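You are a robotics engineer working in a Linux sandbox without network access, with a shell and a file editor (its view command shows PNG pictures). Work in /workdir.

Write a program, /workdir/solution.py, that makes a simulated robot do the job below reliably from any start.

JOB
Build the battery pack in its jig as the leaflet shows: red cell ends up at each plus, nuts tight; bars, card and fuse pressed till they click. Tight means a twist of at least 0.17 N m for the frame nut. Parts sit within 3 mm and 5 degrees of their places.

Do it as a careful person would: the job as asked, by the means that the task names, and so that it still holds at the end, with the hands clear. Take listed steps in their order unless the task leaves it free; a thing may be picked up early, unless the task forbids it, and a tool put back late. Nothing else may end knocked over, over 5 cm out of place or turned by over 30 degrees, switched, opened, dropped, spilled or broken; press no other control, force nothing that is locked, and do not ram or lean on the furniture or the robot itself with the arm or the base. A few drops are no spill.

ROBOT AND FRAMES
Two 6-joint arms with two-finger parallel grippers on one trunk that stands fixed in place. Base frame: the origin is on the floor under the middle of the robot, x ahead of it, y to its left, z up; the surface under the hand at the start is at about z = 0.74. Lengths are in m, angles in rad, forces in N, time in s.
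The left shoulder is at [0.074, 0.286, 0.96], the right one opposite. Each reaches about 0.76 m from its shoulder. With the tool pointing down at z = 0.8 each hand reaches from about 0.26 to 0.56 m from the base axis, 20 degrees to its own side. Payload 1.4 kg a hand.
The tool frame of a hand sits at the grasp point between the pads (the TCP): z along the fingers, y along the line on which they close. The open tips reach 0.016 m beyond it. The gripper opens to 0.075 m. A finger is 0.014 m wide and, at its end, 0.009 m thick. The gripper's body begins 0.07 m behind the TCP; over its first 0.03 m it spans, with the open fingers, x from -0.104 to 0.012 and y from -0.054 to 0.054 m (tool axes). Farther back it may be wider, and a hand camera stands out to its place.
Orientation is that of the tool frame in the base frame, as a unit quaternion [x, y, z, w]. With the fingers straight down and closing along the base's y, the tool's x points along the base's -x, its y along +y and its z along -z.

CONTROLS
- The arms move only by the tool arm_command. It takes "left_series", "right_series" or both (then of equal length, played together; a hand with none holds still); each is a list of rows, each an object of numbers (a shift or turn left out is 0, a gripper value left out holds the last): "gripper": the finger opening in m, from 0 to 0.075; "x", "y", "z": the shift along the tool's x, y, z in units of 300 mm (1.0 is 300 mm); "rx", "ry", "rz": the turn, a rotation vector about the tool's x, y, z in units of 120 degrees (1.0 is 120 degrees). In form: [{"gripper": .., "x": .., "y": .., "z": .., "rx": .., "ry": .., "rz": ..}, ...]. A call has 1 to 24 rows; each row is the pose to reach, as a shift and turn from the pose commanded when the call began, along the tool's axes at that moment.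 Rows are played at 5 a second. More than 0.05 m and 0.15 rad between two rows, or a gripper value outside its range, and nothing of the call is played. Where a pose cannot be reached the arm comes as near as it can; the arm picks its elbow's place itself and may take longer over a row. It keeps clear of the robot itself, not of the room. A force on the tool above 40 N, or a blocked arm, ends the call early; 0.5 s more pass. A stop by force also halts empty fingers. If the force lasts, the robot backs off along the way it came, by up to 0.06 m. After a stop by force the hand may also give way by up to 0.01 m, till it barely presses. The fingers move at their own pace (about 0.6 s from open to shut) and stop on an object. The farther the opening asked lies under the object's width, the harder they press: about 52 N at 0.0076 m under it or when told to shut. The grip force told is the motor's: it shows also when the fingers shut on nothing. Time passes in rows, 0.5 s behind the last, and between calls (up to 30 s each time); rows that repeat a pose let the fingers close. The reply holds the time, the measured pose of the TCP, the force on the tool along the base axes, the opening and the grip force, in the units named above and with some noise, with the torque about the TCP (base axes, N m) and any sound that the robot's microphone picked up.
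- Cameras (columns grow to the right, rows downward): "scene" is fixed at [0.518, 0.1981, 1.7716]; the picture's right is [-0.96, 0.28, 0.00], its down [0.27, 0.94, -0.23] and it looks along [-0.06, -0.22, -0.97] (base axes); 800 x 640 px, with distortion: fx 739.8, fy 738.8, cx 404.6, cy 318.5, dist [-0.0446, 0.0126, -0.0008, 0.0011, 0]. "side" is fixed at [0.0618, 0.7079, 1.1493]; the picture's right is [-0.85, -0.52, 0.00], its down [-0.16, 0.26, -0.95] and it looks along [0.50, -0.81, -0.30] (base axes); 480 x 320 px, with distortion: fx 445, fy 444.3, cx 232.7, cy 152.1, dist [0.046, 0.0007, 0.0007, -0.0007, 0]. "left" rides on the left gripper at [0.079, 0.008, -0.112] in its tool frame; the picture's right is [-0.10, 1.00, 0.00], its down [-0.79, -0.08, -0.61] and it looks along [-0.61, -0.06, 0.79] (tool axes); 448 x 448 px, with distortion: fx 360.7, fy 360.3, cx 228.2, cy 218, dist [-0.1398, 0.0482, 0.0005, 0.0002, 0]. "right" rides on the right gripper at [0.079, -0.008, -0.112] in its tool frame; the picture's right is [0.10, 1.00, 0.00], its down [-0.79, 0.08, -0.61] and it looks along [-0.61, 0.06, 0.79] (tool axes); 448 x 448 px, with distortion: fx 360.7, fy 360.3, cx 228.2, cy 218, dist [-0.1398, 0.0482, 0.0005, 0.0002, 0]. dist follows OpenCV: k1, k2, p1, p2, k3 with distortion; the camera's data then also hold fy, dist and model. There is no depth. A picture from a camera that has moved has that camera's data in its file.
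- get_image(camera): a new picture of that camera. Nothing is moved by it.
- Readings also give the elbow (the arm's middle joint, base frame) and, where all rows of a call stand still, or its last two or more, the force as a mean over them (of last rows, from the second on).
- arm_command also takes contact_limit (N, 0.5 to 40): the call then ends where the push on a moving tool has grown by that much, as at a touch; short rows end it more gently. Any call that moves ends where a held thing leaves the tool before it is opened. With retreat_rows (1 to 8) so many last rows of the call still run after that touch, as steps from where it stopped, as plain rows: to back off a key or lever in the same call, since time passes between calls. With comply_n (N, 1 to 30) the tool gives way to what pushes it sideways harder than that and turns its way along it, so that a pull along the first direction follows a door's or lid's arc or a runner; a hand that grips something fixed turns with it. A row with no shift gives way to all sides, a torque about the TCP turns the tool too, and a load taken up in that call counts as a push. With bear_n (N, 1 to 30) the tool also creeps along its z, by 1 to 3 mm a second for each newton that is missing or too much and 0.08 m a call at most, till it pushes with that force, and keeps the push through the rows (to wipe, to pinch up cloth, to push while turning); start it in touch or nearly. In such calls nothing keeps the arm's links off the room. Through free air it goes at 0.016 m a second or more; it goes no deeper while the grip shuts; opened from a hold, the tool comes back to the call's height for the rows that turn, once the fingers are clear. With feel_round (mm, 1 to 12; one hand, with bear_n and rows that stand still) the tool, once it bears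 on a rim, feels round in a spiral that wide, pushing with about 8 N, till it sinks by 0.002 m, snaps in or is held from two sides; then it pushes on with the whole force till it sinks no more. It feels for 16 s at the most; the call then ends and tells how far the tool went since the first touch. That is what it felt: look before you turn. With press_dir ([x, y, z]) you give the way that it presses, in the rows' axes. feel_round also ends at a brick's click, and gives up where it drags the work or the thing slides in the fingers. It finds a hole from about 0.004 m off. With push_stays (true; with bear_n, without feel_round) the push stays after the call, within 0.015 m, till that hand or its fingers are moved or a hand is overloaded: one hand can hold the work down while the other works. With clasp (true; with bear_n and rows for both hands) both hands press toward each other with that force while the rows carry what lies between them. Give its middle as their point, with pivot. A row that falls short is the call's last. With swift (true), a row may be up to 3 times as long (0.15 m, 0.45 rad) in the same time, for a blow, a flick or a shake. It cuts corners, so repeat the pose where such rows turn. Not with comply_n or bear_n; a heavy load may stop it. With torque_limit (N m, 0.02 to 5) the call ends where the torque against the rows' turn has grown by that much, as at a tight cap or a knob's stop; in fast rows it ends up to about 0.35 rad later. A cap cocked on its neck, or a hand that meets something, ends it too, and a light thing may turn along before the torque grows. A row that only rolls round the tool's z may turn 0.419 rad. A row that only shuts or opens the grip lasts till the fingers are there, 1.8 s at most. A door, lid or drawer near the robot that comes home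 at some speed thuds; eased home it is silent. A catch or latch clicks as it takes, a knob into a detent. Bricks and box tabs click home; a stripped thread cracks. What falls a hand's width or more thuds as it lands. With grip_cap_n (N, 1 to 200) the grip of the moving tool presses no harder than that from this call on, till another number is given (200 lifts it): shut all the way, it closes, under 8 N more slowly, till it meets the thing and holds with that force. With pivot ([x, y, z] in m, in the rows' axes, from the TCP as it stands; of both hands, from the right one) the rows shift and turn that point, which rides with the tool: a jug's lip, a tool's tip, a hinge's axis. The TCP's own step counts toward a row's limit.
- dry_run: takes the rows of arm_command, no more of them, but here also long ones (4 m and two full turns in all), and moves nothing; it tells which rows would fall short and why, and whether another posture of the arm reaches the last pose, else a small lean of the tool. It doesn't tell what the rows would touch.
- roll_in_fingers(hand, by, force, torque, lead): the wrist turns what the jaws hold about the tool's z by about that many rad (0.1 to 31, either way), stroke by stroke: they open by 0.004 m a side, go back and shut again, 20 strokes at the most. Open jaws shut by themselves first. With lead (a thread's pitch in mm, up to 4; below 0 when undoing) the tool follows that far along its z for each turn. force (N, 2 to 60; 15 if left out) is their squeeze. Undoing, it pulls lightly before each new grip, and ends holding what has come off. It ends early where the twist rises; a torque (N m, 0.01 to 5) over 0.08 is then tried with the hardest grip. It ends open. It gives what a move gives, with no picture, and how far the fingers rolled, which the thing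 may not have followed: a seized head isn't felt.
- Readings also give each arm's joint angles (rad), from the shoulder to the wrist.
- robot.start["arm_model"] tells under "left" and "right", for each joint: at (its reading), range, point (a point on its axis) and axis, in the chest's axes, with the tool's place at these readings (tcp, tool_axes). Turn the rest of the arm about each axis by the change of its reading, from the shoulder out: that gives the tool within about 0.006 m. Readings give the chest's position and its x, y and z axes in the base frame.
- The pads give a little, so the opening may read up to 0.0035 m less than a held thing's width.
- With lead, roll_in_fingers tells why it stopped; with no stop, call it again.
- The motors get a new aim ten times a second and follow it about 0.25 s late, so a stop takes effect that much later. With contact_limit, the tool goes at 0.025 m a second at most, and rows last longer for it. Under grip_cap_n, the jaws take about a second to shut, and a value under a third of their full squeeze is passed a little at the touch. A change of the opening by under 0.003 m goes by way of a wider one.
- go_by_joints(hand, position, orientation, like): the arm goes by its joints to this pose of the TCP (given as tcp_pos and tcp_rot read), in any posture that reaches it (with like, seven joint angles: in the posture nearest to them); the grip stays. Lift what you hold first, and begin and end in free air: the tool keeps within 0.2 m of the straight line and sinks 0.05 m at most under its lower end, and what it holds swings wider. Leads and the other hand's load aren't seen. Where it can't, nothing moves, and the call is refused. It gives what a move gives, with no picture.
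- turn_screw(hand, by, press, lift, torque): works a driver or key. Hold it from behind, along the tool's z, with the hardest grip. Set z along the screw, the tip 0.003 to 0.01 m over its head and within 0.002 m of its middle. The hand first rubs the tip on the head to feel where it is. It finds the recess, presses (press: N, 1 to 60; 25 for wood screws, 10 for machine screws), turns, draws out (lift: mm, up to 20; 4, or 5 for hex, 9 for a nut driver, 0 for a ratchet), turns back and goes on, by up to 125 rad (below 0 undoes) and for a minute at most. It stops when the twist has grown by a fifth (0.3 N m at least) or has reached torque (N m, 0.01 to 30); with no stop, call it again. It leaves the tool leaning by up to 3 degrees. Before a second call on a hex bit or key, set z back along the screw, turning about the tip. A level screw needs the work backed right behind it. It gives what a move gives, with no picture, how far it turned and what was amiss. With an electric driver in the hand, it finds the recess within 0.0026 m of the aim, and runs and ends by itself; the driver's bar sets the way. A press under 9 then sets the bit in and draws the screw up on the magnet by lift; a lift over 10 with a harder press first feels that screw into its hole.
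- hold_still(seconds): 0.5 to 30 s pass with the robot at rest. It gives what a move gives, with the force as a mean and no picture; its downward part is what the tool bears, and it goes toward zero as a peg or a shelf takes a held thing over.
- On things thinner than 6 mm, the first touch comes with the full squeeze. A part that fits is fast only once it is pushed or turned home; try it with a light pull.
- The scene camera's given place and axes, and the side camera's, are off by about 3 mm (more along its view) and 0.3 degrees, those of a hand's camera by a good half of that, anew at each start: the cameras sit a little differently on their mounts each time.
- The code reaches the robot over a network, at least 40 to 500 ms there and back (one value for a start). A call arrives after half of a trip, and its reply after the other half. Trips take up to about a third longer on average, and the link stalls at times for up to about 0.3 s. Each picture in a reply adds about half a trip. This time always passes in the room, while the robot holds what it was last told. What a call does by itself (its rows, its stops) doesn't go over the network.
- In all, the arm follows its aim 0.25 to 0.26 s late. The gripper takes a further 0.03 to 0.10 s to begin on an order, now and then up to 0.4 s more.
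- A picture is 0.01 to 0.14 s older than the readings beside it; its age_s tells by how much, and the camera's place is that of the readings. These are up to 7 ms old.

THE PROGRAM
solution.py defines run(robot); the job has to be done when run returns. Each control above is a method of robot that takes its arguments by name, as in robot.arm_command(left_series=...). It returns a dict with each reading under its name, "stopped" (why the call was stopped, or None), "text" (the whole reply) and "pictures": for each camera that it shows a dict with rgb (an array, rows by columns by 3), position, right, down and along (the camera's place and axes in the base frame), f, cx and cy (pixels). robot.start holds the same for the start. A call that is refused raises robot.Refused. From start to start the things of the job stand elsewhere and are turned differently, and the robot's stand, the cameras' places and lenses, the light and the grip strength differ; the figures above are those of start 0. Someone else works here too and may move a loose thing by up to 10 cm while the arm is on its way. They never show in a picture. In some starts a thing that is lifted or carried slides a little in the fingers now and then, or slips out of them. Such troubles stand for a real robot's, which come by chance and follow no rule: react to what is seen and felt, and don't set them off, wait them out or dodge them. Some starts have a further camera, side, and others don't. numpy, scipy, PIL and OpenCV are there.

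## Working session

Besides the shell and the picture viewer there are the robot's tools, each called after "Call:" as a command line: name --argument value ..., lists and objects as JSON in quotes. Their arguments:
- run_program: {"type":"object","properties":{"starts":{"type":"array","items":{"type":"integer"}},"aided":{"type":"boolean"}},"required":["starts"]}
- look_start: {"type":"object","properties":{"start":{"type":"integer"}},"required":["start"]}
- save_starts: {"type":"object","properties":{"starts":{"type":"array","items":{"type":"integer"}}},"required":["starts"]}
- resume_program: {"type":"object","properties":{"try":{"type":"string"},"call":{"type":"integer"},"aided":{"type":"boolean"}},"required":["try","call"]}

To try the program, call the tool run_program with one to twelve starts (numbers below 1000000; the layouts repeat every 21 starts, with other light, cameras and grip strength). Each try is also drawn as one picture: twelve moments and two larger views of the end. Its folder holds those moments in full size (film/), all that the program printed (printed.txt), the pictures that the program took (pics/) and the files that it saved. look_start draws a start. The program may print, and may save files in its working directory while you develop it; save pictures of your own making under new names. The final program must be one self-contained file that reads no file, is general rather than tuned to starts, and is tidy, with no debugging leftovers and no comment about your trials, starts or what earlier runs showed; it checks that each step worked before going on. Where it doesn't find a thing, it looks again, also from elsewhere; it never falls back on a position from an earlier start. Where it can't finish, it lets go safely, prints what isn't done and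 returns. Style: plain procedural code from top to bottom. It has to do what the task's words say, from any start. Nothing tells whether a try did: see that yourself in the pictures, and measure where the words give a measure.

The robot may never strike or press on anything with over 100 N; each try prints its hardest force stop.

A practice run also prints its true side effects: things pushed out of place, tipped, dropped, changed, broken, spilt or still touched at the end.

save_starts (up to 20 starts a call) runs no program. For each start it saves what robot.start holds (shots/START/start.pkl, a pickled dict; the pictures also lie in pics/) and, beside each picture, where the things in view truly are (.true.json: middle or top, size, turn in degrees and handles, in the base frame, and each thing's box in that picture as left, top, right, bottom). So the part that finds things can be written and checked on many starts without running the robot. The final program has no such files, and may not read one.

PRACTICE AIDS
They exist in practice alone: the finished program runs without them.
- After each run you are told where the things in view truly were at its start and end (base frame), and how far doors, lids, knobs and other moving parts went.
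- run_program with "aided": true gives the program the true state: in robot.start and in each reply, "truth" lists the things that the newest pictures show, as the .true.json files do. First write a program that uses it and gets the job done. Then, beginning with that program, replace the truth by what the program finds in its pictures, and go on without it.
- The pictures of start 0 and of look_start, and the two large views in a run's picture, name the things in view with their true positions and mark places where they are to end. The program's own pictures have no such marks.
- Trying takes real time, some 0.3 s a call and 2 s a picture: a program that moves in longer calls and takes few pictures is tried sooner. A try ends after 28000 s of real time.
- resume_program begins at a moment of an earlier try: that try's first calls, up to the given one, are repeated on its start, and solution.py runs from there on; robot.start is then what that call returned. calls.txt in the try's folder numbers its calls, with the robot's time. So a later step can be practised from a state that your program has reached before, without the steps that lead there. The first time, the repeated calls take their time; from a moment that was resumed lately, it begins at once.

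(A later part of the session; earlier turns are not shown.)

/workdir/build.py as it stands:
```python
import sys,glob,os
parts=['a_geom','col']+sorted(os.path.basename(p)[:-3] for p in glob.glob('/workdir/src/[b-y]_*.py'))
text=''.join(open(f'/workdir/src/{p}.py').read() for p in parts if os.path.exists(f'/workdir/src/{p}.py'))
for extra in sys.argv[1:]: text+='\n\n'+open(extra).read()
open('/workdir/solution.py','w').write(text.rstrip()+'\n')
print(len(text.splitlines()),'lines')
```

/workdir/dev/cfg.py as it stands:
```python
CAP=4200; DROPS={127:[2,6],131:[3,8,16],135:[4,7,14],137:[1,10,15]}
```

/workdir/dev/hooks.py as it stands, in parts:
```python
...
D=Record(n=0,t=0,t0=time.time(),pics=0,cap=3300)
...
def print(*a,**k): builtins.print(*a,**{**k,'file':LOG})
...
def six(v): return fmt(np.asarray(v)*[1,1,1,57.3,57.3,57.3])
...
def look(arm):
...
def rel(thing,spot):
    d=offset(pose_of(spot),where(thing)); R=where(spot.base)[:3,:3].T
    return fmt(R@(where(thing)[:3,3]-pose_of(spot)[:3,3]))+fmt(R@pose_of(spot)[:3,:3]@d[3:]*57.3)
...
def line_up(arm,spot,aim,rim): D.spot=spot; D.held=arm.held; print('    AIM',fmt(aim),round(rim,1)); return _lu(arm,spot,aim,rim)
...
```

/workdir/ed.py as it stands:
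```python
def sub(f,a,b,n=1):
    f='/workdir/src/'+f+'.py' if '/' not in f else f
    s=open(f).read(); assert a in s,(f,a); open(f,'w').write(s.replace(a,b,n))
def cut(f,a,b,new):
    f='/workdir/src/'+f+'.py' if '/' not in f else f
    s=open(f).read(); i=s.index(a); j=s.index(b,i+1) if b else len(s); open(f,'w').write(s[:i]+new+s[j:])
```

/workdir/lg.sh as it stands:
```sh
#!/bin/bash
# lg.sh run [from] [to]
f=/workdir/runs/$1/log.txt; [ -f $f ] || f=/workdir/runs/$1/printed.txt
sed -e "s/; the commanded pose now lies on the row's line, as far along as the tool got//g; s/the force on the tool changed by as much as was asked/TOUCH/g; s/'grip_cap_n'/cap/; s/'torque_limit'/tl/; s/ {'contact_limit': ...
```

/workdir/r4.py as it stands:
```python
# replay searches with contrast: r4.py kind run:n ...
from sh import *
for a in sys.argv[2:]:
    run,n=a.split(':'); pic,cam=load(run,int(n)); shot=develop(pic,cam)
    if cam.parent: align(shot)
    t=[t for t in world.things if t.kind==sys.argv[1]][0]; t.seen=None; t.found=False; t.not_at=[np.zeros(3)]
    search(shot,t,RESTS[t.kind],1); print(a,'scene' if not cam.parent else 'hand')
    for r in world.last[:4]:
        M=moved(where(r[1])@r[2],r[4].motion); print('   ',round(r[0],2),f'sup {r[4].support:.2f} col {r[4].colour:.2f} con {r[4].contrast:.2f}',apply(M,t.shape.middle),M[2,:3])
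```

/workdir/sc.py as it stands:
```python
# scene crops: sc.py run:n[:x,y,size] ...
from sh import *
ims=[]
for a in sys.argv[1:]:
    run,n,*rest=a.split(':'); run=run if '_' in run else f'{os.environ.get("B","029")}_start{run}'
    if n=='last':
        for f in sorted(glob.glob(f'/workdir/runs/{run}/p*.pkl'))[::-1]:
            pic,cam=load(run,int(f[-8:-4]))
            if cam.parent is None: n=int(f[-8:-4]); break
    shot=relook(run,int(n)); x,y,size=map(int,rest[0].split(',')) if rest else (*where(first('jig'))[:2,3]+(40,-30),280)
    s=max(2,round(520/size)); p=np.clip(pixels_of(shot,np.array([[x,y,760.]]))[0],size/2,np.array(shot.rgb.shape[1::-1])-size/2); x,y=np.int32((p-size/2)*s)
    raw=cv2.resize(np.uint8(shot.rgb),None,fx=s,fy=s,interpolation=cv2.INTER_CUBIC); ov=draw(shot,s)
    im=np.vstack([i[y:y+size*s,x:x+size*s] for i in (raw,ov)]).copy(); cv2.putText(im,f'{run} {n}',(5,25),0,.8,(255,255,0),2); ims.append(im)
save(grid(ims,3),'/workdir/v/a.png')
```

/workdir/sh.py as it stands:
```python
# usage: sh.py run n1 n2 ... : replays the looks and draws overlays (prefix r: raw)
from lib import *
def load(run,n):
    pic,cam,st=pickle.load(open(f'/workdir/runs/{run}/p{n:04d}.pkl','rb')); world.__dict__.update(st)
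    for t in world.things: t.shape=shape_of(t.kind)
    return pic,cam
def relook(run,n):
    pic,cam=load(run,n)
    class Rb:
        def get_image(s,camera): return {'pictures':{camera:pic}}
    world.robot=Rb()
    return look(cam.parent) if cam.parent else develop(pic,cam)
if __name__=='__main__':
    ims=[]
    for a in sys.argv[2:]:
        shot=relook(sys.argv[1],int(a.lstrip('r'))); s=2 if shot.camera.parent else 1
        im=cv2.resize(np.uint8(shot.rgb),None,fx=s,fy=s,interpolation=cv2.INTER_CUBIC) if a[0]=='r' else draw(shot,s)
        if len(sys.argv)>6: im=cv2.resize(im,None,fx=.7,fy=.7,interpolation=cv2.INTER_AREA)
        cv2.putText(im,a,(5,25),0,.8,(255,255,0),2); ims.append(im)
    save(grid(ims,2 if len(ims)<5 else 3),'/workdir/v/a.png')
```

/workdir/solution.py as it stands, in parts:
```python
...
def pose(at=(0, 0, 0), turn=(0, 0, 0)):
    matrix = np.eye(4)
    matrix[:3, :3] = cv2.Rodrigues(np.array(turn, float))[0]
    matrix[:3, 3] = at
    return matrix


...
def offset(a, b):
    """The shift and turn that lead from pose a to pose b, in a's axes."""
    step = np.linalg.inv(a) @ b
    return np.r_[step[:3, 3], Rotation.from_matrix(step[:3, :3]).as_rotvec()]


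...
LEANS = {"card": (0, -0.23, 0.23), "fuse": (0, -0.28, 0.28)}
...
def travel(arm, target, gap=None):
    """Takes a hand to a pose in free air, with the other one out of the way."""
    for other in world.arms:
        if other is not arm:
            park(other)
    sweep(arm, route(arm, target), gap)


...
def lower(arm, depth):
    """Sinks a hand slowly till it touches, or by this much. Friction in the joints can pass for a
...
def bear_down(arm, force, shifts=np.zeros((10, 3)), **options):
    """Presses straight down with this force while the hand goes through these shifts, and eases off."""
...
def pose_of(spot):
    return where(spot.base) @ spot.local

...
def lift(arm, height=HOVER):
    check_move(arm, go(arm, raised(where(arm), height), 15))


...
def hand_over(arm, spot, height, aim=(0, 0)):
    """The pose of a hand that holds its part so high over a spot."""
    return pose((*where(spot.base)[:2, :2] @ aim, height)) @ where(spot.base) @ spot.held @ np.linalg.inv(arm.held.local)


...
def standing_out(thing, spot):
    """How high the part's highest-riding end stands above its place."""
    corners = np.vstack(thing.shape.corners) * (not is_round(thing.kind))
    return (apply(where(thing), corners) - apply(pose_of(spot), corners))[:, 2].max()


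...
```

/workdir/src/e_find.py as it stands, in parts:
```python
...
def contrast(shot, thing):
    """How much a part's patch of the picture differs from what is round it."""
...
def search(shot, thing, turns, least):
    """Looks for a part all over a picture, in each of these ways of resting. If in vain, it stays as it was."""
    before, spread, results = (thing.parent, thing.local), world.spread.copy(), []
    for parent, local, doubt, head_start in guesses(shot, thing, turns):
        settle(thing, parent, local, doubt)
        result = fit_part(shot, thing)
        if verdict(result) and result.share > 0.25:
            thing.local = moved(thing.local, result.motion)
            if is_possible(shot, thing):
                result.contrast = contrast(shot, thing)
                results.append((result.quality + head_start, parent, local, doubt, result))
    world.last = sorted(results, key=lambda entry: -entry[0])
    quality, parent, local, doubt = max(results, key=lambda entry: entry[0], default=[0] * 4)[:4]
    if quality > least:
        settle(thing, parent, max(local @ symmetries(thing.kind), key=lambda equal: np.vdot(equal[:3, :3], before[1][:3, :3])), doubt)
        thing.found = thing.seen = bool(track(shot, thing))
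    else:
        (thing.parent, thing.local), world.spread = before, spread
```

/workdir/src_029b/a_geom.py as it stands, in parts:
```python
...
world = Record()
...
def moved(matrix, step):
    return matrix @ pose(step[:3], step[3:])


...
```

```bash
cd /workdir; export OMP_NUM_THREADS=1; (python r4.py fuse 029_start134:865 029_start134:870 029_start134:878 029_start134:800 029_start126:991 029_start126:1004 029_start126:1017 029_start126:1024 2>&1 | tail -50) & (python r4.py fuse 029_start131:762 029_start131:767 029_start131:775 029_start131:782 029_start131:797 029_start131:812 2>&1 | tail -40) ; wait; ls runs/029_start131/p07[5-9]*.pkl runs/029_start126/p09[89]*.pkl runs/029_start126/p10[0-4]*.pkl | sed 's/.*start//' | tr '\n' ' '
```

```text
029_start131:762 scene
    1.21 sup 0.56 col 0.93 con 0.09 [ 486.26 -373.11  737.06] [-0.03 -0.01  1.  ]
    0.92 sup 0.44 col 0.91 con 0.08 [ 353.7  -211.31  771.12] [-0.77 -0.02 -0.63]
    0.78 sup 0.59 col 0.50 con 0.17 [ 334.06 -209.6   766.11] [-1. -0.  0.]
    0.75 sup 0.55 col 0.49 con 0.24 [393.37  43.46 759.73] [-1.   -0.04  0.02]
029_start131:767 hand
    1.15 sup 0.48 col 0.95 con 0.28 [ 489.86 -367.48  762.57] [0.01 0.   1.  ]
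    1.14 sup 0.84 col 0.50 con 0.14 [ 608.31 -274.23  741.5 ] [-1. -0.  0.]
    0.93 sup 0.63 col 0.83 con 0.13 [ 607.28 -274.15  741.81] [-1.   -0.03  0.  ]
    0.9 sup 0.80 col 0.50 con 0.13 [ 577.1  -395.85  745.39] [-1.    0.04  0.03]
029_start131:775 scene
    0.93 sup 0.45 col 0.91 con 0.09 [ 353.97 -211.19  772.35] [-0.77 -0.02 -0.63]
    0.87 sup 0.48 col 0.82 con 0.16 [353.75  40.84 776.44] [-1.   -0.    0.05]
    0.76 sup 0.56 col 0.49 con 0.25 [393.33  43.56 759.46] [-1.   -0.04  0.01]
    0.74 sup 0.55 col 0.49 con 0.17 [ 333.96 -209.66  766.25] [-1.   -0.01 -0.  ]
029_start131:782 scene
    1.13 sup 0.47 col 0.92 con 0.19 [ 542.66 -368.26  758.11] [ 0.   -0.01  1.  ]
    0.92 sup 0.44 col 0.92 con 0.08 [ 354.16 -211.17  773.32] [-0.77 -0.02 -0.64]
    0.87 sup 0.48 col 0.82 con 0.17 [353.67  40.89 776.08] [-1.   -0.    0.05]
    0.77 sup 0.57 col 0.49 con 0.25 [393.46  43.42 760.34] [-1.   -0.05  0.01]
029_start131:797 scene
    0.9 sup 0.43 col 0.91 con 0.06 [ 354.03 -211.22  773.18] [-0.77 -0.03 -0.63]
    0.87 sup 0.48 col 0.82 con 0.17 [353.8   40.81 776.49] [-1.   -0.    0.05]
    0.85 sup 0.46 col 0.77 con 0.18 [ 402.35 -203.69  832.95] [-0.58 -0.6  -0.55]
    0.83 sup 0.40 col 0.83 con 0.17 [339.98  39.56 784.6 ] [-0.89 -0.36 -0.27]
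029_start131:812 scene
    0.91 sup 0.44 col 0.91 con 0.08 [ 354.01 -211.27  772.6 ] [-0.77 -0.02 -0.64]
    0.87 sup 0.48 col 0.82 con 0.17 [353.63  40.89 775.82] [-1.   -0.    0.05]
    0.85 sup 0.46 col 0.77 con 0.16 [ 402.22 -203.82  832.09] [-0.58 -0.6  -0.56]
    0.83 sup 0.41 col 0.83 con 0.16 [339.39  39.59 781.43] [-0.89 -0.36 -0.27]
029_start134:865 scene
    1.19 sup 0.54 col 0.92 con 0.18 [ 447.57 -412.13  726.2 ] [-0.04 -0.    1.  ]
    0.89 sup 0.62 col 0.62 con 0.14 [ 351.62 -253.7   776.51] [-1.   -0.07  0.03]
    0.86 sup 0.65 col 0.51 con 0.28 [351.65   1.4  768.86] [-1.    0.06  0.01]
    0.83 sup 0.44 col 0.77 con 0.17 [ 356.55 -250.01  840.97] [-0.56 -0.59 -0.58]
029_start134:870 hand
    1.14 sup 0.47 col 0.95 con 0.01 [ 454.94 -406.59  765.26] [-0.02 -0.    1.  ]
    0.71 sup 0.43 col 0.72 con 0.22 [ 625.   -607.13  745.48] [-1.    0.01 -0.03]
    0.63 sup 0.42 col 0.93 con 0.30 [ 626.46 -609.61  750.21] [-1.    0.06  0.02]
    0.55 sup 0.65 col 0.42 con 0.03 [ 270.95 -598.17  743.57] [-0.99 -0.08  0.1 ]
029_start134:878 scene
    0.85 sup 0.64 col 0.51 con 0.29 [351.8    1.34 769.51] [-1.    0.06  0.02]
    0.81 sup 0.42 col 0.77 con 0.21 [ 299.33 -250.41  798.07] [-0.89  0.39 -0.23]
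    0.73 sup 0.46 col 0.62 con 0.17 [293.43   3.2  765.2 ] [-1.    0.    0.03]
029_start134:800 hand
    1.2 sup 0.74 col 0.94 con 0.08 [ 288.87 -120.49  756.31] [-1.    0.01 -0.04]
    1.1 sup 0.63 col 0.94 con 0.17 [288.54 -82.31 756.58] [-1.   -0.01 -0.03]
    0.9 sup 0.44 col 0.94 con 0.12 [ 288.32 -106.45  757.97] [-1. -0. -0.]
    0.9 sup 0.44 col 0.88 con 0.19 [277.56 -85.42 759.6 ] [-0.78  0.37  0.51]
029_start126:991 scene
    1.06 sup 0.59 col 0.90 con 0.06 [ 390.34 -207.29  767.8 ] [-0.99 -0.02 -0.12]
    1.01 sup 0.56 col 0.90 con 0.06 [ 389.94 -207.49  768.14] [-1.   -0.04 -0.06]
    0.97 sup 0.50 col 0.96 con 0.17 [ 390.23 -166.02  750.61] [-1.    0.   -0.02]
    0.9 sup 0.43 col 0.89 con 0.15 [ 375.37 -146.41  784.61] [-0.83  0.18  0.52]
029_start126:1004 scene
    1.13 sup 0.69 col 0.91 con 0.20 [389.63  30.61 755.65] [-1.   -0.03 -0.01]
    1.04 sup 0.58 col 0.93 con 0.20 [390.32 -30.16 754.45] [-1.    0.    0.02]
    1.04 sup 0.56 col 0.96 con 0.17 [ 390.24 -166.52  751.24] [-1.    0.   -0.02]
    0.92 sup 0.44 col 0.92 con 0.20 [389.62 -31.72 762.82] [-0.72 -0.29 -0.63]
029_start126:1017 scene
    1.15 sup 0.70 col 0.91 con 0.20 [389.61  30.56 755.66] [-1.   -0.03 -0.01]
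    1.06 sup 0.60 col 0.93 con 0.19 [390.32 -30.14 754.48] [-1.    0.    0.02]
    0.97 sup 0.49 col 0.96 con 0.17 [ 390.18 -166.04  750.69] [-1.    0.   -0.02]
    0.94 sup 0.47 col 0.92 con 0.19 [389.61 -31.71 762.86] [-0.72 -0.29 -0.63]
029_start126:1024 scene
    1.15 sup 0.70 col 0.91 con 0.20 [389.59  30.49 755.93] [-1.   -0.03 -0.01]
    1.05 sup 0.59 col 0.93 con 0.20 [390.34 -30.13 754.6 ] [-1.    0.    0.02]
    1.04 sup 0.56 col 0.96 con 0.17 [ 390.23 -166.52  751.27] [-1.    0.   -0.02]
    0.92 sup 0.44 col 0.92 con 0.20 [389.58 -31.74 762.98] [-0.72 -0.29 -0.63]
126/p0983.pkl 126/p0991.pkl 126/p0993.pkl 126/p0994.pkl 126/p0996.pkl 126/p0999.pkl 126/p1004.pkl 126/p1006.pkl 126/p1007.pkl 126/p1009.pkl 126/p1011.pkl 126/p1017.pkl 126/p1019.pkl 126/p1020.pkl 126/p1022.pkl 126/p1024.pkl 126/p1026.pkl 126/p1027.pkl 126/p1030.pkl 126/p1033.pkl 126/p1040.pkl 126/p1043.pkl 126/p1044.pkl 126/p1046.pkl 126/p1048.pkl 131/p0751.pkl 131/p0753.pkl 131/p0762.pkl 131/p0764.pkl 131/p0765.pkl 131/p0767.pkl 131/p0769.pkl 131/p0775.pkl 131/p0777.pkl 131/p0778.pkl 131/p0780.pkl 131/p0782.pkl 131/p0784.pkl 131/p0785.pkl 131/p0787.pkl 131/p0789.pkl 131/p0797.pkl 131/p0799.pkl 
```

```bash
cd /workdir; cat > e12.py <<'E'
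from ed import *
sub('e_find','''            thing.local = moved(thing.local, result.motion)
''','''            own = result.slope @ world.spread @ result.slope.T
            thing.local = moved(thing.local, own @ np.linalg.solve(own + result.floor, result.motion))
''')
E
python e12.py; export OMP_NUM_THREADS=1; ./lg.sh 029_start134 | grep -B5 -A6 "PICK w8" | head -14 | cut -c1-150; ./lg.sh 028_start29 | grep -B5 -A6 "PICK w8" | head -14| cut -c1-150;  ./lg.sh 029_start131 730 765 | cut -c1-170; ./lg.sh 029_start126 960 992 | cut -c1-170
```

```text
  759 look r hand [-0.4 -0.1 -0.6 -0.1 -0.1 0.1] fuse 0.88/0.90[0 0 0 0 0.1 0]
      in? True fuse out 7.8 [0.7 0.1 7.1][-0.2 15.8 0.1]
  760 t1374 r n3 d[0.0 0 0] got[0.3 -0.4 -0.5] F[0.2 0 1.1] gap34.8  
  761 t1376 r n3 d[0 0 24.8] got[-0.2 0.5 23.9] F[0.0 -0.6 -1.4] gap34.8  
  762 look r hand [0.7 0 -0.3 0 0.1 0.1] fuse 0.77/0.94[-0.8 1.1 -0.1 -0.1 -1.3 -0.2]
PICK w8 to holder lean -0.28 fuse right at[451.6 -408.0 748.0] cost 10.3 legs 1 pitch 5/5 pad[0.0 0 29.0]
  764 t1381 r n17 d[9.5 -2.3 17.9] got[8.9 -2.4 21.1] F[-1.4 0.6 1.3] gap21.5  
  765 look r hand [-0.9 0.6 0 -0.2 0 0] fuse 0.66/0.82[1.0 -0.1 0.3 0 1.4 -0.4]
  766 t1383 r n4 d[-2.2 0.5 -23.8] got[-2.7 0.9 -24.9] F[0.6 -0.3 1.2] gap21.5  
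  767 look r hand [-0.1 0.7 -0.4 -0.1 0.1 -0.1] 
  768 t1385 r n3 d[0.2 -0.3 -19.2] got[0 1.0 -20.0] F[-1.9 0.5 0.3] gap21.5  
  769 t1386 r n2 d[0.3 -1.1 0.7] got[0.6 -0.7 0] F[-1.6 0.6 0.5] gap21.5  
--
  863 t1510 r n3 d[0 0 0] got[-0.2 0.3 -0.1] F[-0.3 0.6 0.3] gap13.3  
  343 look r hand [0.2 0 -0.5 0 0 0] fuse 0.82/0.79[0.0 0 0 0 -0.1 0]
      in? True fuse out 7.7 [1.2 -0.4 7.1][-0.1 16.0 0.1]
  344 t575 r n3 d[0 0 0] got[-0.5 0.5 -0.8] F[1.5 -0.2 0.2] gap34.7  
  345 t576 r n3 d[0.0 0.1 25.3] got[0.7 -0.1 25.7] F[0.4 0 -1.1] gap34.7  
  346 look r hand [0.8 -0.4 -0.9 0 0 0.1] fuse 0.92/0.86[0.7 0.2 -1.8 0.4 0.4 -0.3]
PICK w8 to holder lean 0.28 fuse right at[444.6 -424.4 743.7] cost 10.3 legs 1 pitch 5/5 pad[0.0 0 29.0]
  348 t583 r n18 d[6.8 0 14.5] got[7.6 -0.2 16.8] F[1.0 -0.2 0.7] gap21.7  
  349 look r hand [-0.4 -1.3 0.8 0 0.1 0.2] fuse 0.60/0.60[-0.6 0.3 0.1 0 -1.1 0]
  350 t585 r n4 d[-1.2 0.2 -21.8] got[-0.8 -0.3 -23.8] F[1.2 -0.2 0.4] gap21.7  
  351 look r hand [0.9 -1.1 0.3 0 -0.1 -0.1] 
  352 t587 r n3 d[0.6 -0.7 -17.8] got[1.4 -0.7 -18.0] F[-2.0 0.5 0.9] gap21.7  
  353 t589 r n3 d[0.0 0 0] got[0.1 0.5 0.1] F[-0.2 -0.4 1.5] gap7.7  
  730 look r hand [0.6 -0.4 0.5 0.1 0.1 0.2] 
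  731 t1612 r n3 d[1.5 1.2 -19.6] got[2.0 2.4 -18.7] F[0.4 -0.9 0.5] gap73.9  
  732 look r hand [0 -0.9 0.5 0.2 0 0.1] 
  733 t1614 r n4 d[-0.3 -0.3 -20.5] got[-0.7 -0.9 -19.9] F[-0.2 -0.5 1.6] gap73.9  
  734 t1615 r n3 d[0 0 0] got[-0.2 -0.1 -0.4] F[-0.3 -0.2 2.2] gap58.7  
  735 t1617 r n4 d[0.0 0.1 39.7] got[-0.1 1.3 37.1] F[0.3 0.2 -1.8] gap58.7  
  736 t1622 r n18 d[-152.1 257.5 7.5] got[-151.9 256.6 8.8] F[-0.4 0.8 1.4] gap58.7  
    AIM [-0.7 0] 12.7
  737 look r hand [-0.1 0.6 0.6 0 -0.1 -0.1] holder 0.68/0.71[0.3 0.7 0.3 0 0 0] card 0.77/0.73[-1.0 0.3 -0.2 0.5 1.9 -0.1] red bar 0.80/0.88[-0.7 0.5 -0.3 0 0 0]
  738 t1624 r n3 d[-1.5 1.2 -15.4] got[-1.8 0.7 -15.6] F[0.3 -0.2 0.6] gap58.7  
  739 look r hand [-0.6 -0.5 0.9 0.1 -0.1 0.2] card 0.75/0.62[-0.2 0 -0.2 -0.1 0.6 0]
  740 t1626 r n2 d[-1.1 1.4 -1.9] got[-1.3 1.6 -1.7] F[0.4 -0.2 1.2] gap58.7  
  741 t1628 r n13 d[-0.1 0.2 -15.8] got[0.0 -0.1 -2.7] F[1.0 0.2 -1.9] gap58.7 TOUCH TOUCH
  742 t1630 r n11 d[-0.1 0.2 -13.1] got[-0.1 0.5 -11.8] F[-1.2 -0.3 3.9] gap58.7 {'contact_limit': 7} 
      lower card [-1.1 0.1 15.3] -> [-1.1 0.4 0.6][-0.2 -0.1 0.3]
  743 look r hand [-0.4 0 0.2 0.1 0 0.1] card 0.72/0.58[0.1 0 0 0 0.2 0] plus cell 0.91/0.76[-0.7 -0.3 -0.3 0 0.2 0]
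      in? True card out 0.8 [-0.4 0.4 0.7][-0.2 0.1 0.1]
  744 t1634 r n10 d[0 0 0] got[3.6 -2.0 -2.8] F[-8.2 0.6 10.2] gap58.8 {'bear_n': 20, 'feel_round': 3} FORCE 43 N  [0.0033, -0.0003, -0.0029] heard: snap  FORCE 43 N
  745 t1635 r n2 d[1.4 -0.7 3.0] got[0.1 0.3 0.6] F[-3.5 0 1.1] gap58.8   
      bear_down card [-0.4 0.4 0.7] -> [5.3 -1.9 -1.3][-1.1 -3.4 -1.1]
  746 t1637 r n3 d[0.0 0 0] got[-0.2 0.6 0] F[-0.6 -0.2 0.4] gap65.6   
  747 t1638 r n3 d[0.2 -0.3 24.8] got[1.1 -1.0 24.9] F[0.7 -0.4 -1.6] gap65.6   
  748 look r hand [0.0 0.1 0.6 0.1 -0.1 0] holder 0.75/0.56[0.6 0.3 0.2 0 -0.2 0.1] card 0.80/0.73[1.4 -0.2 0.5 -0.1 -1.0 0] minus cell 1.00/0.77[-0.5 -0.1 0 -0.1 0 0]
      in? True card out 0.7 [1.4 -0.2 0.5][-0.1 -1.0 0]
SEAT card 41 real 3396
PICK w29 to holder lean 0.28 fuse right at[342.7 -302.6 743.6] cost 15.5 legs 1 pitch -10/80 pad[-5.2 0 22.0]
  750 t1648 r n15 d[37.3 -201.3 -28.9] got[37.7 -202.3 -27.1] F[-0.2 0.9 1.1] gap42.6   
  751 look r hand [-1.7 0.5 -0.6 0 -0.3 0.2] fuse 0.94/0.94[0.0 -0.4 0 0.4 0 0]
  752 t1650 r n4 d[-2.1 0.4 -22.6] got[-1.3 -0.1 -22.1] F[0.6 0.9 1.1] gap42.6   
  753 look r hand [-0.4 0.7 0.1 0.1 -0.1 0] 
  754 t1652 r n4 d[-0.7 0 -20.1] got[-1.1 -0.2 -20.4] F[-1.4 1.0 1.5] gap42.6   
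  755 t1653 r n2 d[0.8 0.2 0.3] got[0.9 0.4 -0.3] F[-2.3 -1.0 1.0] gap42.6   
  756 t1655 r n3 d[0 0 0] got[0.2 0.5 0] F[-0.8 0 0.8] gap27.5   
  757 t1656 r n4 d[0.1 0 39.9] got[-1.5 0.3 36.9] F[0.4 -0.7 -1.6] gap27.5   
  758 t1662 r n19 d[-27.7 279.6 148.9] got[-26.3 278.7 149.1] F[1.4 2.3 0.2] gap27.5   
DROP fuse [347.3 -42.6 904.2]
  759 t1664 r n3 d[0.0 0 0] got[0.0 -0.2 0.1] F[0.3 1.7 -0.7] gap36.7   heard: thud, thud 
  760 t1665 r n3 d[0.0 0 0] got[0.7 1.3 1.5] F[0.8 -1.6 -1.5] gap0.2   
TROUBLE the fuse slipped out of the fingers
CLEAR HANDS
LOSE fuse [348.1 -41.4 905.9]
  761 t1667 r n3 d[0.0 0 0] got[-0.5 0 -1.4] F[0.3 1.3 0.1] gap35.1   
  763 t1672 r n17 d[-141.9 -498.1 41.1] got[-141.6 -499.5 42.6] F[1.0 0.4 -2.2] gap35.1   
   search fuse 1.25 None [((1.21), '[488.7 -367.2 745.6]', (1.0)), ((0.8), '[332.0 -195.1 761.8]', (0.0))]
   search fuse 1 True [((1.21), '[488.6 -367.2 745.5]', (1.0)), ((0.8), '[332.0 -195.1 761.7]', (0.0))]
PICK w29 to holder lean 0.00 fuse right at[488.0 -367.2 745.5] cost 8.2 legs 1 pitch 50/50 pad[-3.0 0 26.0]
  960 t1668 r n3 d[-10.5 -0.7 -0.1] got[-8.9 -1.1 -0.3] F[0.7 -0.3 -2.9] gap58.8  
  961 t1669 r n2 d[-1.5 0.4 0.1] got[-1.1 1.9 0.7] F[1.9 0.9 -1.4] gap58.8  
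  962 t1670 r n2 d[-0.3 -1.6 -0.5] got[-0.3 -2.0 -0.6] F[0.9 1.9 -1.0] gap58.8  
  963 look r hand [-0.3 0.2 -0.5 -0.2 0 0.1] holder 0.68/0.63[0.4 -0.1 0.1 0.1 0 -0.1] card 0.75/0.72[0 0 0 0 0.2 0]
  964 t1672 r n2 d[0.7 0.3 -2.9] got[-0.6 0.4 -2.7] F[-1.3 -1.3 1.2] gap58.8  
  965 t1673 r n2 d[1.0 -0.2 -0.4] got[0.2 -0.6 -0.4] F[-1.3 0.5 0.4] gap58.8  
  966 t1674 r n2 d[0.9 0.4 0] got[1.0 0.7 -0.5] F[-0.3 0.4 0.7] gap58.8  
  967 t1678 r n13 d[0.1 0.2 -16.0] got[1.0 0.1 -14.5] F[-2.0 -1.0 3.4] gap58.8 
      lower card [-1.8 0.5 15.3] -> [-0.9 0.2 0.8][0.3 -0.3 -0.1]
  968 look r hand [-0.7 0.1 -0.4 -0.1 -0.1 0.1] card 0.80/0.63[0.0 0 0 0 0.2 0]
      in? True card out 1.9 [-0.7 0.3 1.7][0.4 -0.2 0]
  969 t1680 r n10 d[0 0 0] got[3.8 -0.4 -2.8] F[-5.0 -1.0 3.0] gap58.8 {'bear_n': 20, 'feel_round': 3} SANK  [0.0025, -0.0002, -0.0013] heard: snap SANK
  970 t1681 r n2 d[-3.8 -0.2 -2.2] got[-0.4 0.1 0.2] F[0.6 -0.1 1.0] gap58.8  
      bear_down card [-0.7 0.3 1.7] -> [2.6 -0.5 -1.0][0.1 -1.7 -0.1]
  971 t1682 r n3 d[0 0 0] got[-1.7 -0.6 -1.2] F[-1.0 -0.7 0.5] gap65.5  
  972 t1684 r n3 d[0.0 -0.4 25.0] got[-1.4 -0.9 22.9] F[1.0 0 -0.9] gap65.5  
  973 look r hand [-0.3 -0.6 0.2 0 -0.1 0.1] holder 0.83/0.58[0.9 -0.5 0.1 0.1 0.1 0.1] card 0.77/0.82[1.5 -0.1 0.6 -0.1 -1.0 -0.1]
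      in? True card out 0.6 [1.5 -0.1 0.6][-0.1 -1.0 -0.1]
SEAT card 52 real 3398
PICK w29 to holder lean 0.28 fuse right at[462.4 -268.5 739.9] cost 14.5 legs 1 pitch -5/85 pad[-5.2 0 22.0]
  975 t1692 r n13 d[94.4 -134.9 -6.2] got[93.7 -134.5 -5.4] F[3.5 0.5 0.9] gap42.3  
  976 look r hand [-0.1 -1.3 0 0 -0.1 0.2] 
  977 t1694 r n4 d[1.2 0.4 -21.6] got[1.8 0.2 -20.2] F[-0.8 -0.5 0.2] gap42.3  
  978 look r hand [0.1 -0.1 -0.2 -0.1 0 0] 
  979 t1696 r n4 d[-0.4 0.2 -21.5] got[0.2 0.6 -22.1] F[-0.9 -0.1 0.5] gap42.3  
  980 t1697 r n3 d[0 0 0] got[0.1 0 -0.3] F[-1.1 0.2 1.8] gap27.7  
  981 t1698 r n4 d[-0.1 -0.3 40.0] got[-1.9 -0.4 35.8] F[1.1 -0.3 -1.7] gap27.7  
  982 t1701 r n23 d[-80.6 222.0 15.9] got[1.6 -0.9 97.6] F[3.6 1.1 0.3] gap27.7   right hand out of reach, approached as far as the arm can: row 4 (row 4: joint 4 at its 
    AIM [-0.7 0] 12
  983 look r hand [-0.1 -0.2 0.3 -0.1 -0.2 0] fuse 0.93/0.86[0.1 0 0 -0.1 0 -0.1]
  984 t1707 r n24 d[-77.0 206.2 -87.7] got[-52.4 149.5 -47.1] F[12.1 -23.2 18.7] gap27.8   heard: pop, pop
  985 t1708 r n3 d[-0.3 16.5 -10.9] got[-9.7 -2.3 8.2] F[0.5 0.2 1.5] gap27.7  the arm was blocked (hand on something outside) stops so far: 1 the arm was blocked (hand o
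TROUBLE the right arm was stopped: the arm was blocked (hand on something outside)
CLEAR HANDS
  986 t1709 r n3 d[0.2 -0.4 25.1] got[1.2 5.1 18.9] F[1.3 0.7 -1.7] gap27.7   stops so far: 1
TROUBLE there is no room to put the fuse down
  987 t1711 r n3 d[0.2 -0.4 25.1] got[0.5 0.2 24.1] F[0.2 -0.1 -0.9] gap27.7   stops so far: 1
TROUBLE there is no room to put the fuse down
  988 t1716 r n24 d[-0.3 1.0 -71.4] got[-0.3 0.6 -46.9] F[0.9 0.9 -1.6] gap27.7 TOUCH stops so far: 1 TOUCH
LOSE fuse [427.8 -122.9 826.0]
  989 t1717 r n3 d[0 0 0] got[-0.2 -0.4 0.3] F[1.1 0.4 -1.6] gap34.3   stops so far: 1
  990 t1718 r n4 d[0.3 -0.6 40.1] got[0.7 -0.8 37.0] F[0.3 -0.7 -1.8] gap34.3   stops so far: 1
  992 t1723 r n18 d[-222.1 -397.9 99.6] got[-219.3 -398.7 100.7] F[1.8 -1.1 0.5] gap34.3   stops so far: 1
   search fuse 1.25 None [((1.09), '[551.6 -379.4 741.8]', (1.0)), ((1.03), '[405.6 -31.4 751.1]', (0.0))]
   search fuse 1 True [((1.09), '[551.6 -379.4 741.8]', (1.0)), ((1.03), '[405.6 -31.4 751.0]', (0.0))]
PICK w29 to holder lean 0.00 fuse right at[552.0 -379.4 741.8] cost 5.5 legs 1 pitch 45/45 pad[-5.2 0 26.0]
```

```bash
cd /workdir; export OMP_NUM_THREADS=1; (python r4.py fuse 029_start134:762 029_start134:763 029_start134:765 029_start134:865 029_start134:870 029_start126:991  029_start126:1004 > v/o1.txt 2>&1) & (python r4.py fuse 028_start29:346 028_start29:347 028_start29:349 029_start131:762 029_start131:767 029_start131:782 029_start131:749 > v/o2.txt 2>&1) ; wait; cat v/o1.txt v/o2.txt; python sc.py 131:762:400,-100,500 126:991:450,-100,500
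```

```text
029_start134:762 hand
    1.46 sup 0.80 col 0.94 con 0.30 [ 453.55 -407.82  763.85] [-0.02 -0.01  1.  ]
    1.18 sup 0.67 col 0.86 con 0.15 [ 549.23 -436.48  744.99] [-1.   -0.    0.01]
    1.11 sup 0.81 col 0.50 con 0.54 [ 559.16 -411.34  740.75] [-1.    0.    0.02]
    1.04 sup 0.74 col 0.50 con 0.55 [ 559.13 -391.35  740.61] [-1.   -0.01  0.02]
029_start134:763 scene
    1.04 sup 0.40 col 0.89 con 0.02 [ 504.52 -407.46  755.89] [-0.02 -0.02  1.  ]
    0.95 sup 0.49 col 0.94 con 0.16 [ 335.44 -252.23  768.33] [-1.    0.    0.08]
    0.91 sup 0.62 col 0.64 con 0.14 [ 349.01 -253.94  754.45] [-1.   -0.07  0.04]
    0.88 sup 0.67 col 0.51 con 0.29 [351.77   1.38 769.3 ] [-1.    0.06  0.01]
029_start134:765 hand
    1.24 sup 0.63 col 0.85 con 0.36 [ 450.37 -407.68  763.5 ] [0.   0.01 1.  ]
    0.89 sup 0.41 col 0.93 con 0.24 [ 430.73 -381.35  763.38] [-0.98 -0.2  -0.05]
    0.72 sup 0.40 col 0.87 con 0.19 [ 431.21 -416.91  766.29] [-0.99 -0.1   0.  ]
    0.71 sup 0.64 col 0.36 con 0.08 [ 271.75 -591.94  746.12] [-1.   -0.04 -0.02]
029_start134:865 scene
    1.19 sup 0.54 col 0.92 con 0.15 [ 447.57 -412.13  726.2 ] [-0.04 -0.    1.  ]
    0.95 sup 0.48 col 0.96 con 0.16 [ 330.27 -253.3   747.64] [-1.   -0.    0.04]
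    0.89 sup 0.62 col 0.62 con 0.14 [ 351.62 -253.7   776.51] [-1.   -0.07  0.03]
    0.86 sup 0.65 col 0.51 con 0.28 [351.65   1.4  768.86] [-1.    0.06  0.01]
029_start134:870 hand
    1.14 sup 0.47 col 0.95 con 0.01 [ 454.94 -406.59  765.26] [-0.02 -0.    1.  ]
    0.71 sup 0.43 col 0.72 con 0.22 [ 625.   -607.13  745.48] [-1.    0.01 -0.03]
    0.63 sup 0.42 col 0.93 con 0.30 [ 626.46 -609.61  750.21] [-1.    0.06  0.02]
    0.55 sup 0.65 col 0.42 con 0.03 [ 270.95 -598.17  743.57] [-0.99 -0.08  0.1 ]
029_start126:991 scene
    1.06 sup 0.59 col 0.90 con 0.06 [ 390.34 -207.29  767.8 ] [-0.99 -0.02 -0.12]
    1.01 sup 0.56 col 0.90 con 0.06 [ 389.94 -207.49  768.14] [-1.   -0.04 -0.06]
    0.97 sup 0.50 col 0.96 con 0.17 [ 390.23 -166.02  750.61] [-1.    0.   -0.02]
    0.9 sup 0.43 col 0.89 con 0.16 [ 375.37 -146.41  784.61] [-0.83  0.18  0.52]
029_start126:1004 scene
    1.04 sup 0.58 col 0.93 con 0.20 [390.32 -30.16 754.43] [-1.    0.    0.02]
    1.04 sup 0.56 col 0.96 con 0.17 [ 390.24 -166.52  751.23] [-1.    0.   -0.02]
    0.92 sup 0.44 col 0.92 con 0.20 [389.62 -31.72 762.81] [-0.72 -0.29 -0.63]
    0.67 sup 0.50 col 0.52 con 0.34 [ 627.48 -513.88  741.02] [-0.99 -0.1  -0.08]
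028_start29:346 hand
    1.56 sup 0.94 col 0.86 con 0.24 [ 445.97 -423.82  759.29] [-0.01  0.    1.  ]
    1.03 sup 0.40 col 0.87 con 0.01 [ 490.63 -426.05  750.99] [0.1  0.   0.99]
    0.82 sup 0.43 col 0.65 con 0.33 [ 604.89 -562.75  746.58] [-1.   -0.01  0.  ]
    0.8 sup 0.63 col 0.62 con 0.35 [ 598.05 -566.48  745.02] [-0.98 -0.04  0.19]
028_start29:347 scene
    1.09 sup 0.61 col 0.96 con 0.06 [ 308.93 -267.44  769.02] [-1.   -0.   -0.02]
    1.02 sup 0.72 col 0.67 con 0.13 [ 341.93 -271.09  730.5 ] [-0.99 -0.1  -0.03]
    0.98 sup 0.53 col 0.92 con 0.13 [327.32 -11.72 752.05] [-1.    0.01  0.06]
    0.95 sup 0.73 col 0.53 con 0.18 [345.54 -11.63 744.08] [-1.   -0.08  0.02]
028_start29:349 hand
    1.14 sup 0.68 col 0.60 con 0.39 [ 443.79 -424.3   758.08] [ 0.   -0.01  1.  ]
    0.77 sup 0.64 col 0.46 con 0.06 [ 262.02 -607.16  741.76] [-1.   -0.03 -0.02]
    0.74 sup 0.80 col 0.49 con 0.05 [ 262.5  -610.35  739.74] [-0.99 -0.08  0.1 ]
    0.62 sup 0.60 col 0.60 con 0.12 [ 273.46 -609.82  740.73] [-0.99  0.06 -0.11]
029_start131:762 scene
    1.21 sup 0.56 col 0.93 con 0.07 [ 486.26 -373.11  737.06] [-0.03 -0.01  1.  ]
    0.92 sup 0.44 col 0.91 con 0.09 [ 353.7  -211.31  771.12] [-0.77 -0.02 -0.63]
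    0.78 sup 0.59 col 0.50 con 0.17 [ 334.06 -209.6   766.11] [-1. -0.  0.]
    0.77 sup 0.45 col 0.66 con 0.24 [ 480.08 -129.18  761.94] [-1.   -0.06  0.01]
029_start131:767 hand
    1.15 sup 0.48 col 0.95 con 0.29 [ 489.86 -367.48  762.57] [0.01 0.   1.  ]
    1.14 sup 0.84 col 0.50 con 0.12 [ 608.31 -274.23  741.5 ] [-1. -0.  0.]
    0.93 sup 0.63 col 0.83 con 0.13 [ 607.28 -274.15  741.81] [-1.   -0.03  0.  ]
    0.9 sup 0.80 col 0.50 con 0.13 [ 577.1  -395.85  745.39] [-1.    0.04  0.03]
029_start131:782 scene
    1.13 sup 0.47 col 0.92 con 0.19 [ 542.66 -368.26  758.11] [ 0.   -0.01  1.  ]
    0.92 sup 0.44 col 0.92 con 0.08 [ 354.16 -211.17  773.32] [-0.77 -0.02 -0.64]
    0.87 sup 0.48 col 0.82 con 0.16 [353.67  40.89 776.08] [-1.   -0.    0.05]
    0.78 sup 0.52 col 0.60 con 0.17 [330.52  44.55 757.32] [-1.    0.01  0.03]
029_start131:749 scene
    1.4 sup 0.85 col 0.92 con 0.38 [ 352.9  -310.32  730.02] [-1.    0.05 -0.06]
    1.21 sup 0.56 col 0.92 con 0.09 [ 486.32 -373.09  737.2 ] [-0.03 -0.01  1.  ]
    1.04 sup 0.52 col 0.86 con 0.36 [ 366.08 -311.42  743.04] [-1.   -0.09  0.  ]
    0.97 sup 0.59 col 0.80 con 0.16 [ 333.95 -209.48  765.99] [-1.   -0.01 -0.01]
```

View /workdir/v/a.png

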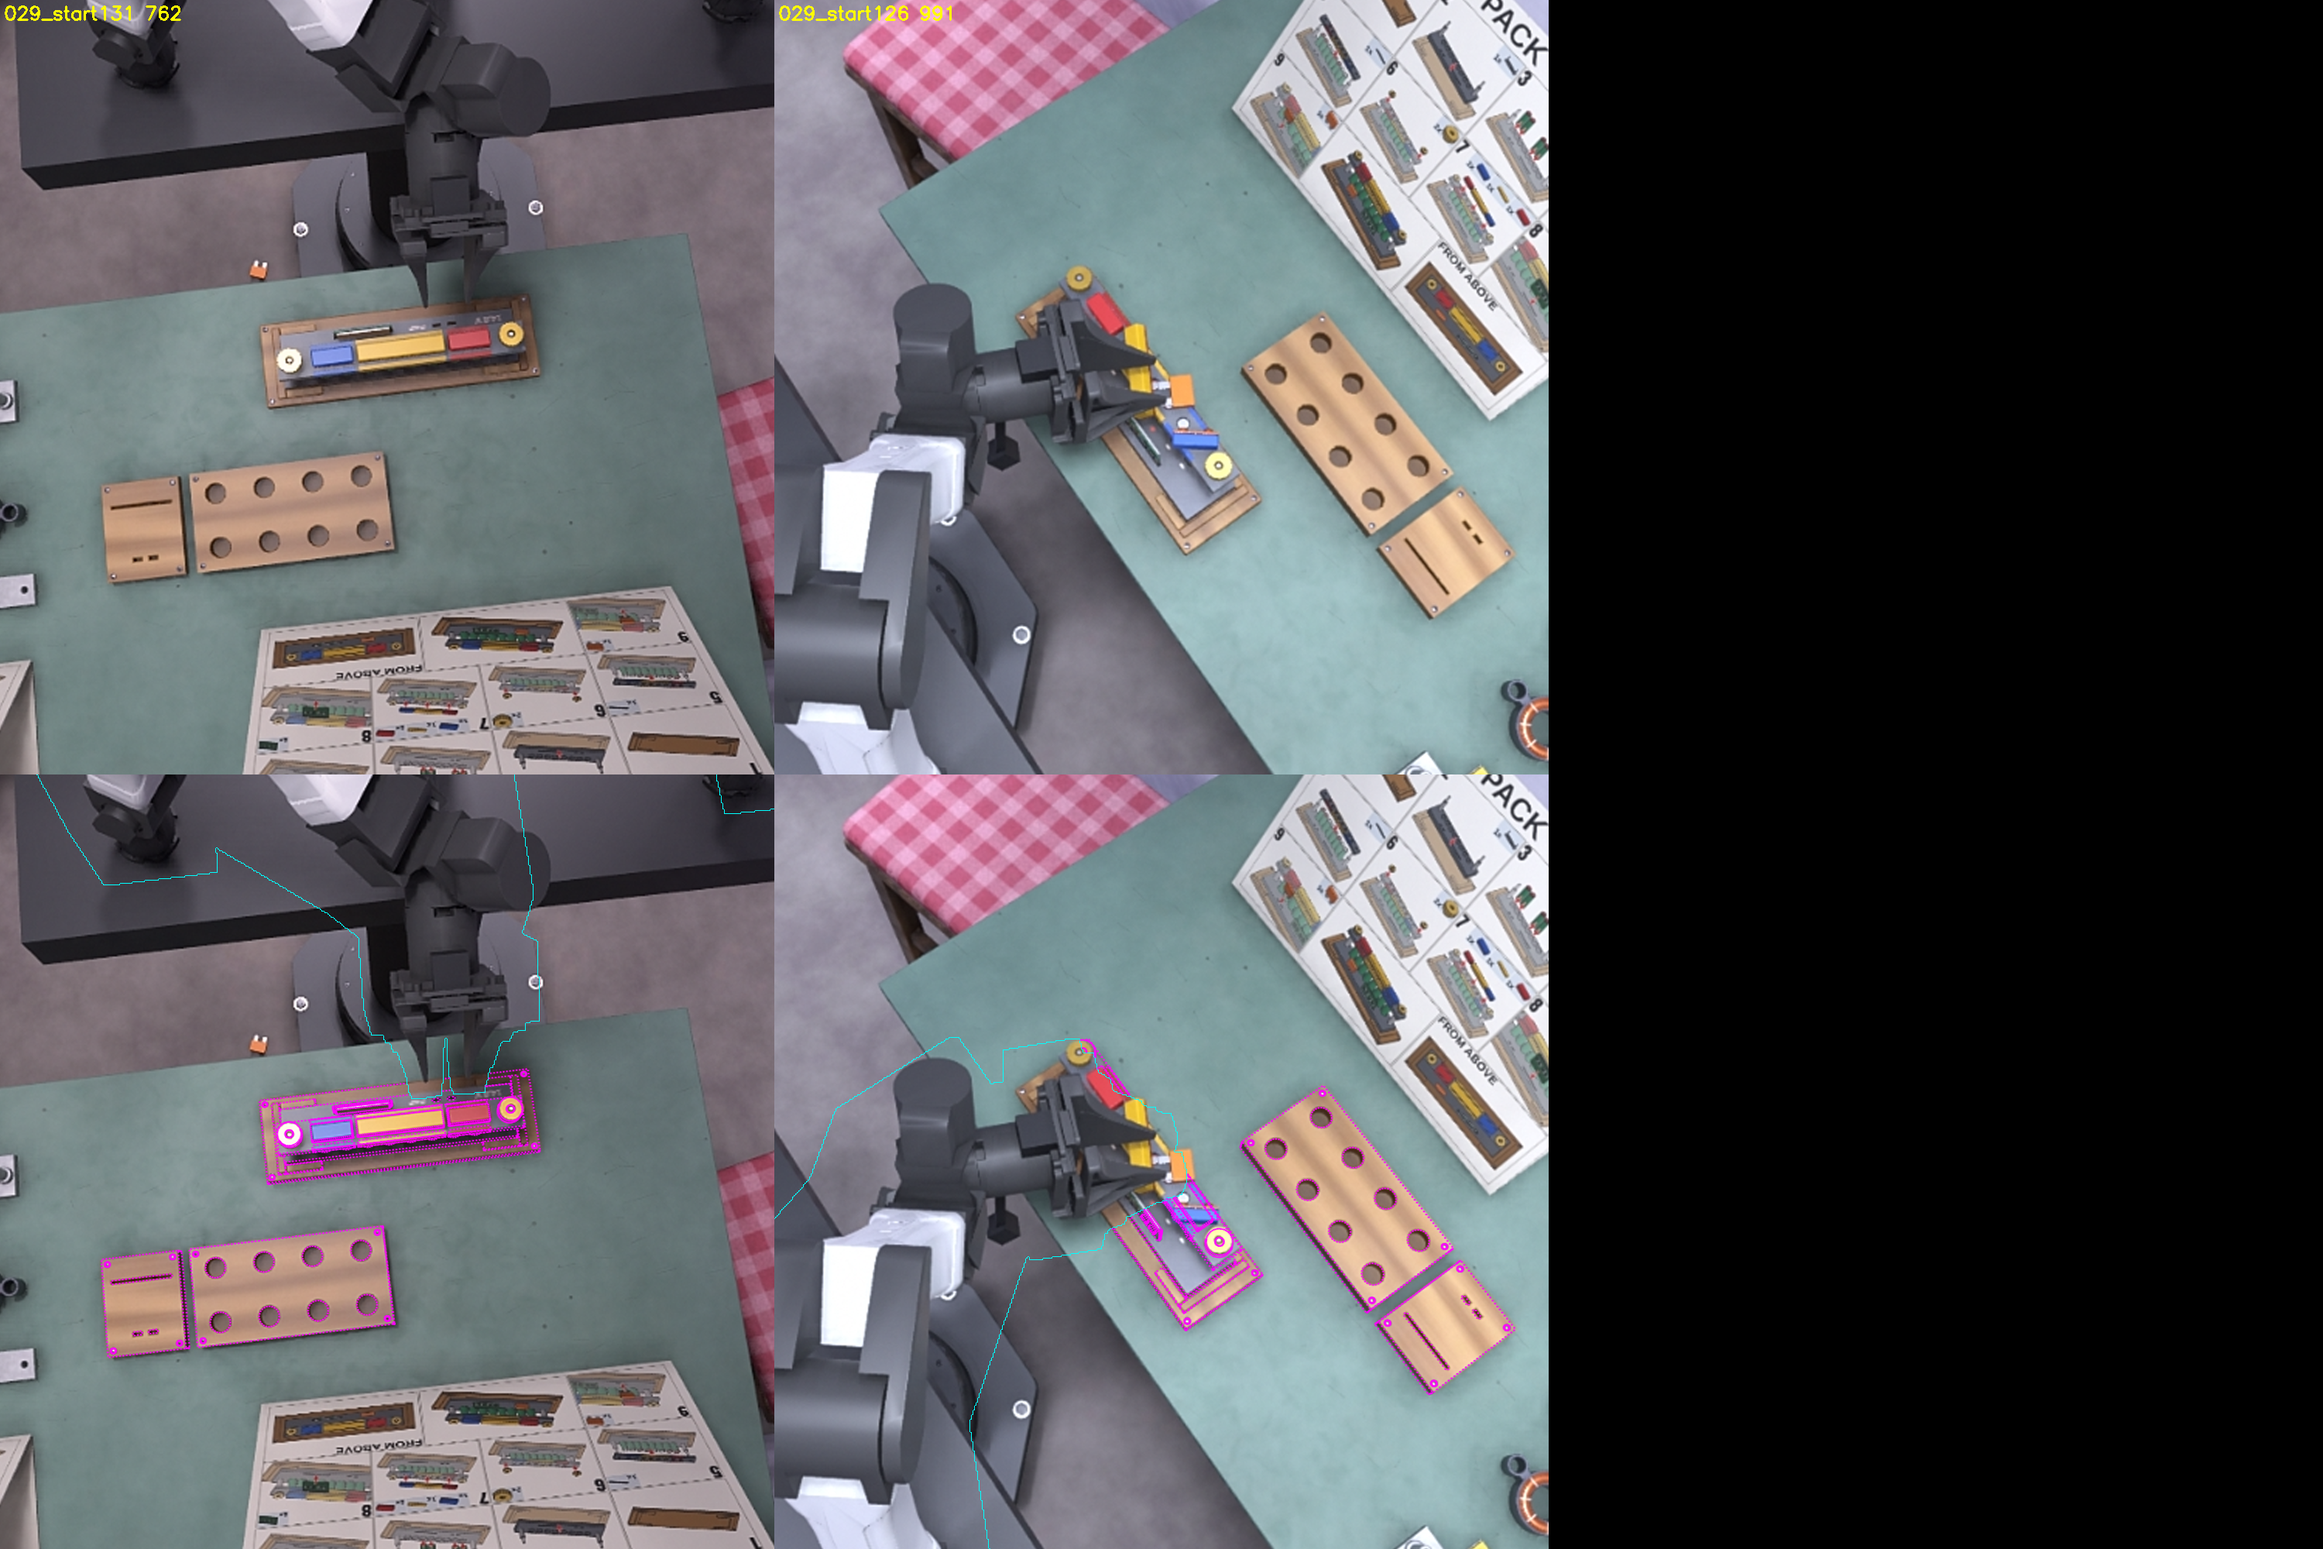

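```bash
cd /workdir; cat > e13.py <<'E'
from ed import *
sub('e_find','''                result.contrast = contrast(shot, thing)
                results.append((result.quality + head_start, parent, local, doubt, result))
''','''                # Bare wood has much the same tint as the fuse.
                faint = 2 * max(0, 0.25 - contrast(shot, thing)) if thing.kind == "fuse" else 0
                results.append((result.quality + head_start - faint, parent, local, doubt, result))
''')
E
python e13.py; cat > dev/exp1.py <<'E'
_sink1=sink_in
K=np.arange(1,25)
WIG=np.c_[3.5*np.sin(K*np.pi/12),4*np.sin(K*np.pi/3),0*K]
def leaned(spot,f):
    lean=offset(spot.local,spot.held)[4]*f
    return Record(**vars(spot)|{'held':spot.local@pose((0,0,3),(0,lean,0))@pose((0,0,-3))})
def sink_in(arm,spot):
    thing=arm.held
    if thing.kind in LEANS and spot.base.kind=='holder' and thing.kind not in D.tested:
        D.tested.append(thing.kind); face=thing.width<10; rng=np.random.default_rng(D.n); rim=spot.depth+bool(spot.short)+1
        travel(arm,hand_over(arm,spot,spot.depth+20)); c0=world.clicks
        for f,m in ([(.65,'F'),(.65,'W'),(1,'F'),(.65,'F'),(.65,'W'),(.65,'f')] if face else [(1,'W'),(1,'f'),(1,'W'),(1,'f'),(1,'W'),(1,'f')]):
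            s=leaned(spot,f); aim=rng.uniform(-1.3,1.3,2)
            line_up(arm,s,aim,rim); lower(arm,standing_out(thing,s)-(4 if face or thing.kind=='card' else 7)); h0=standing_out(thing,s); r0=rel(thing,s); l0=thing.local
            if h0>8:
                if m=='W': bear_down(arm,3,WIG@pose_of(s)[:3,:3].T)
                else: bear_down(arm,8 if m=='F' else 3,feel_round=4)
            h1=standing_out(thing,s); look(arm); h2=standing_out(thing,s)
            print(f'TRIAL {thing.kind} {"face" if face else "edge"} {f} {m} n{D.n} h {h0:.1f} {h1:.1f} {h2:.1f}',r0,'->',rel(thing,s),'slid',six(offset(l0,thing.local)))
            if world.clicks>c0: return
            lift(arm,rim+9-h2)
        if face: spot.held=leaned(spot,.65).held
    _sink1(arm,spot)
D.tested=[]
E
echo 'CAP=1380; PROBES=[]; DROPS={}' > dev/cfg.py; python build.py dev/hooks.py dev/short.py dev/exp1.py dev/cfg.py; python -m pyflakes solution.py 2>/dev/null | head
```

```text
2403 lines
```

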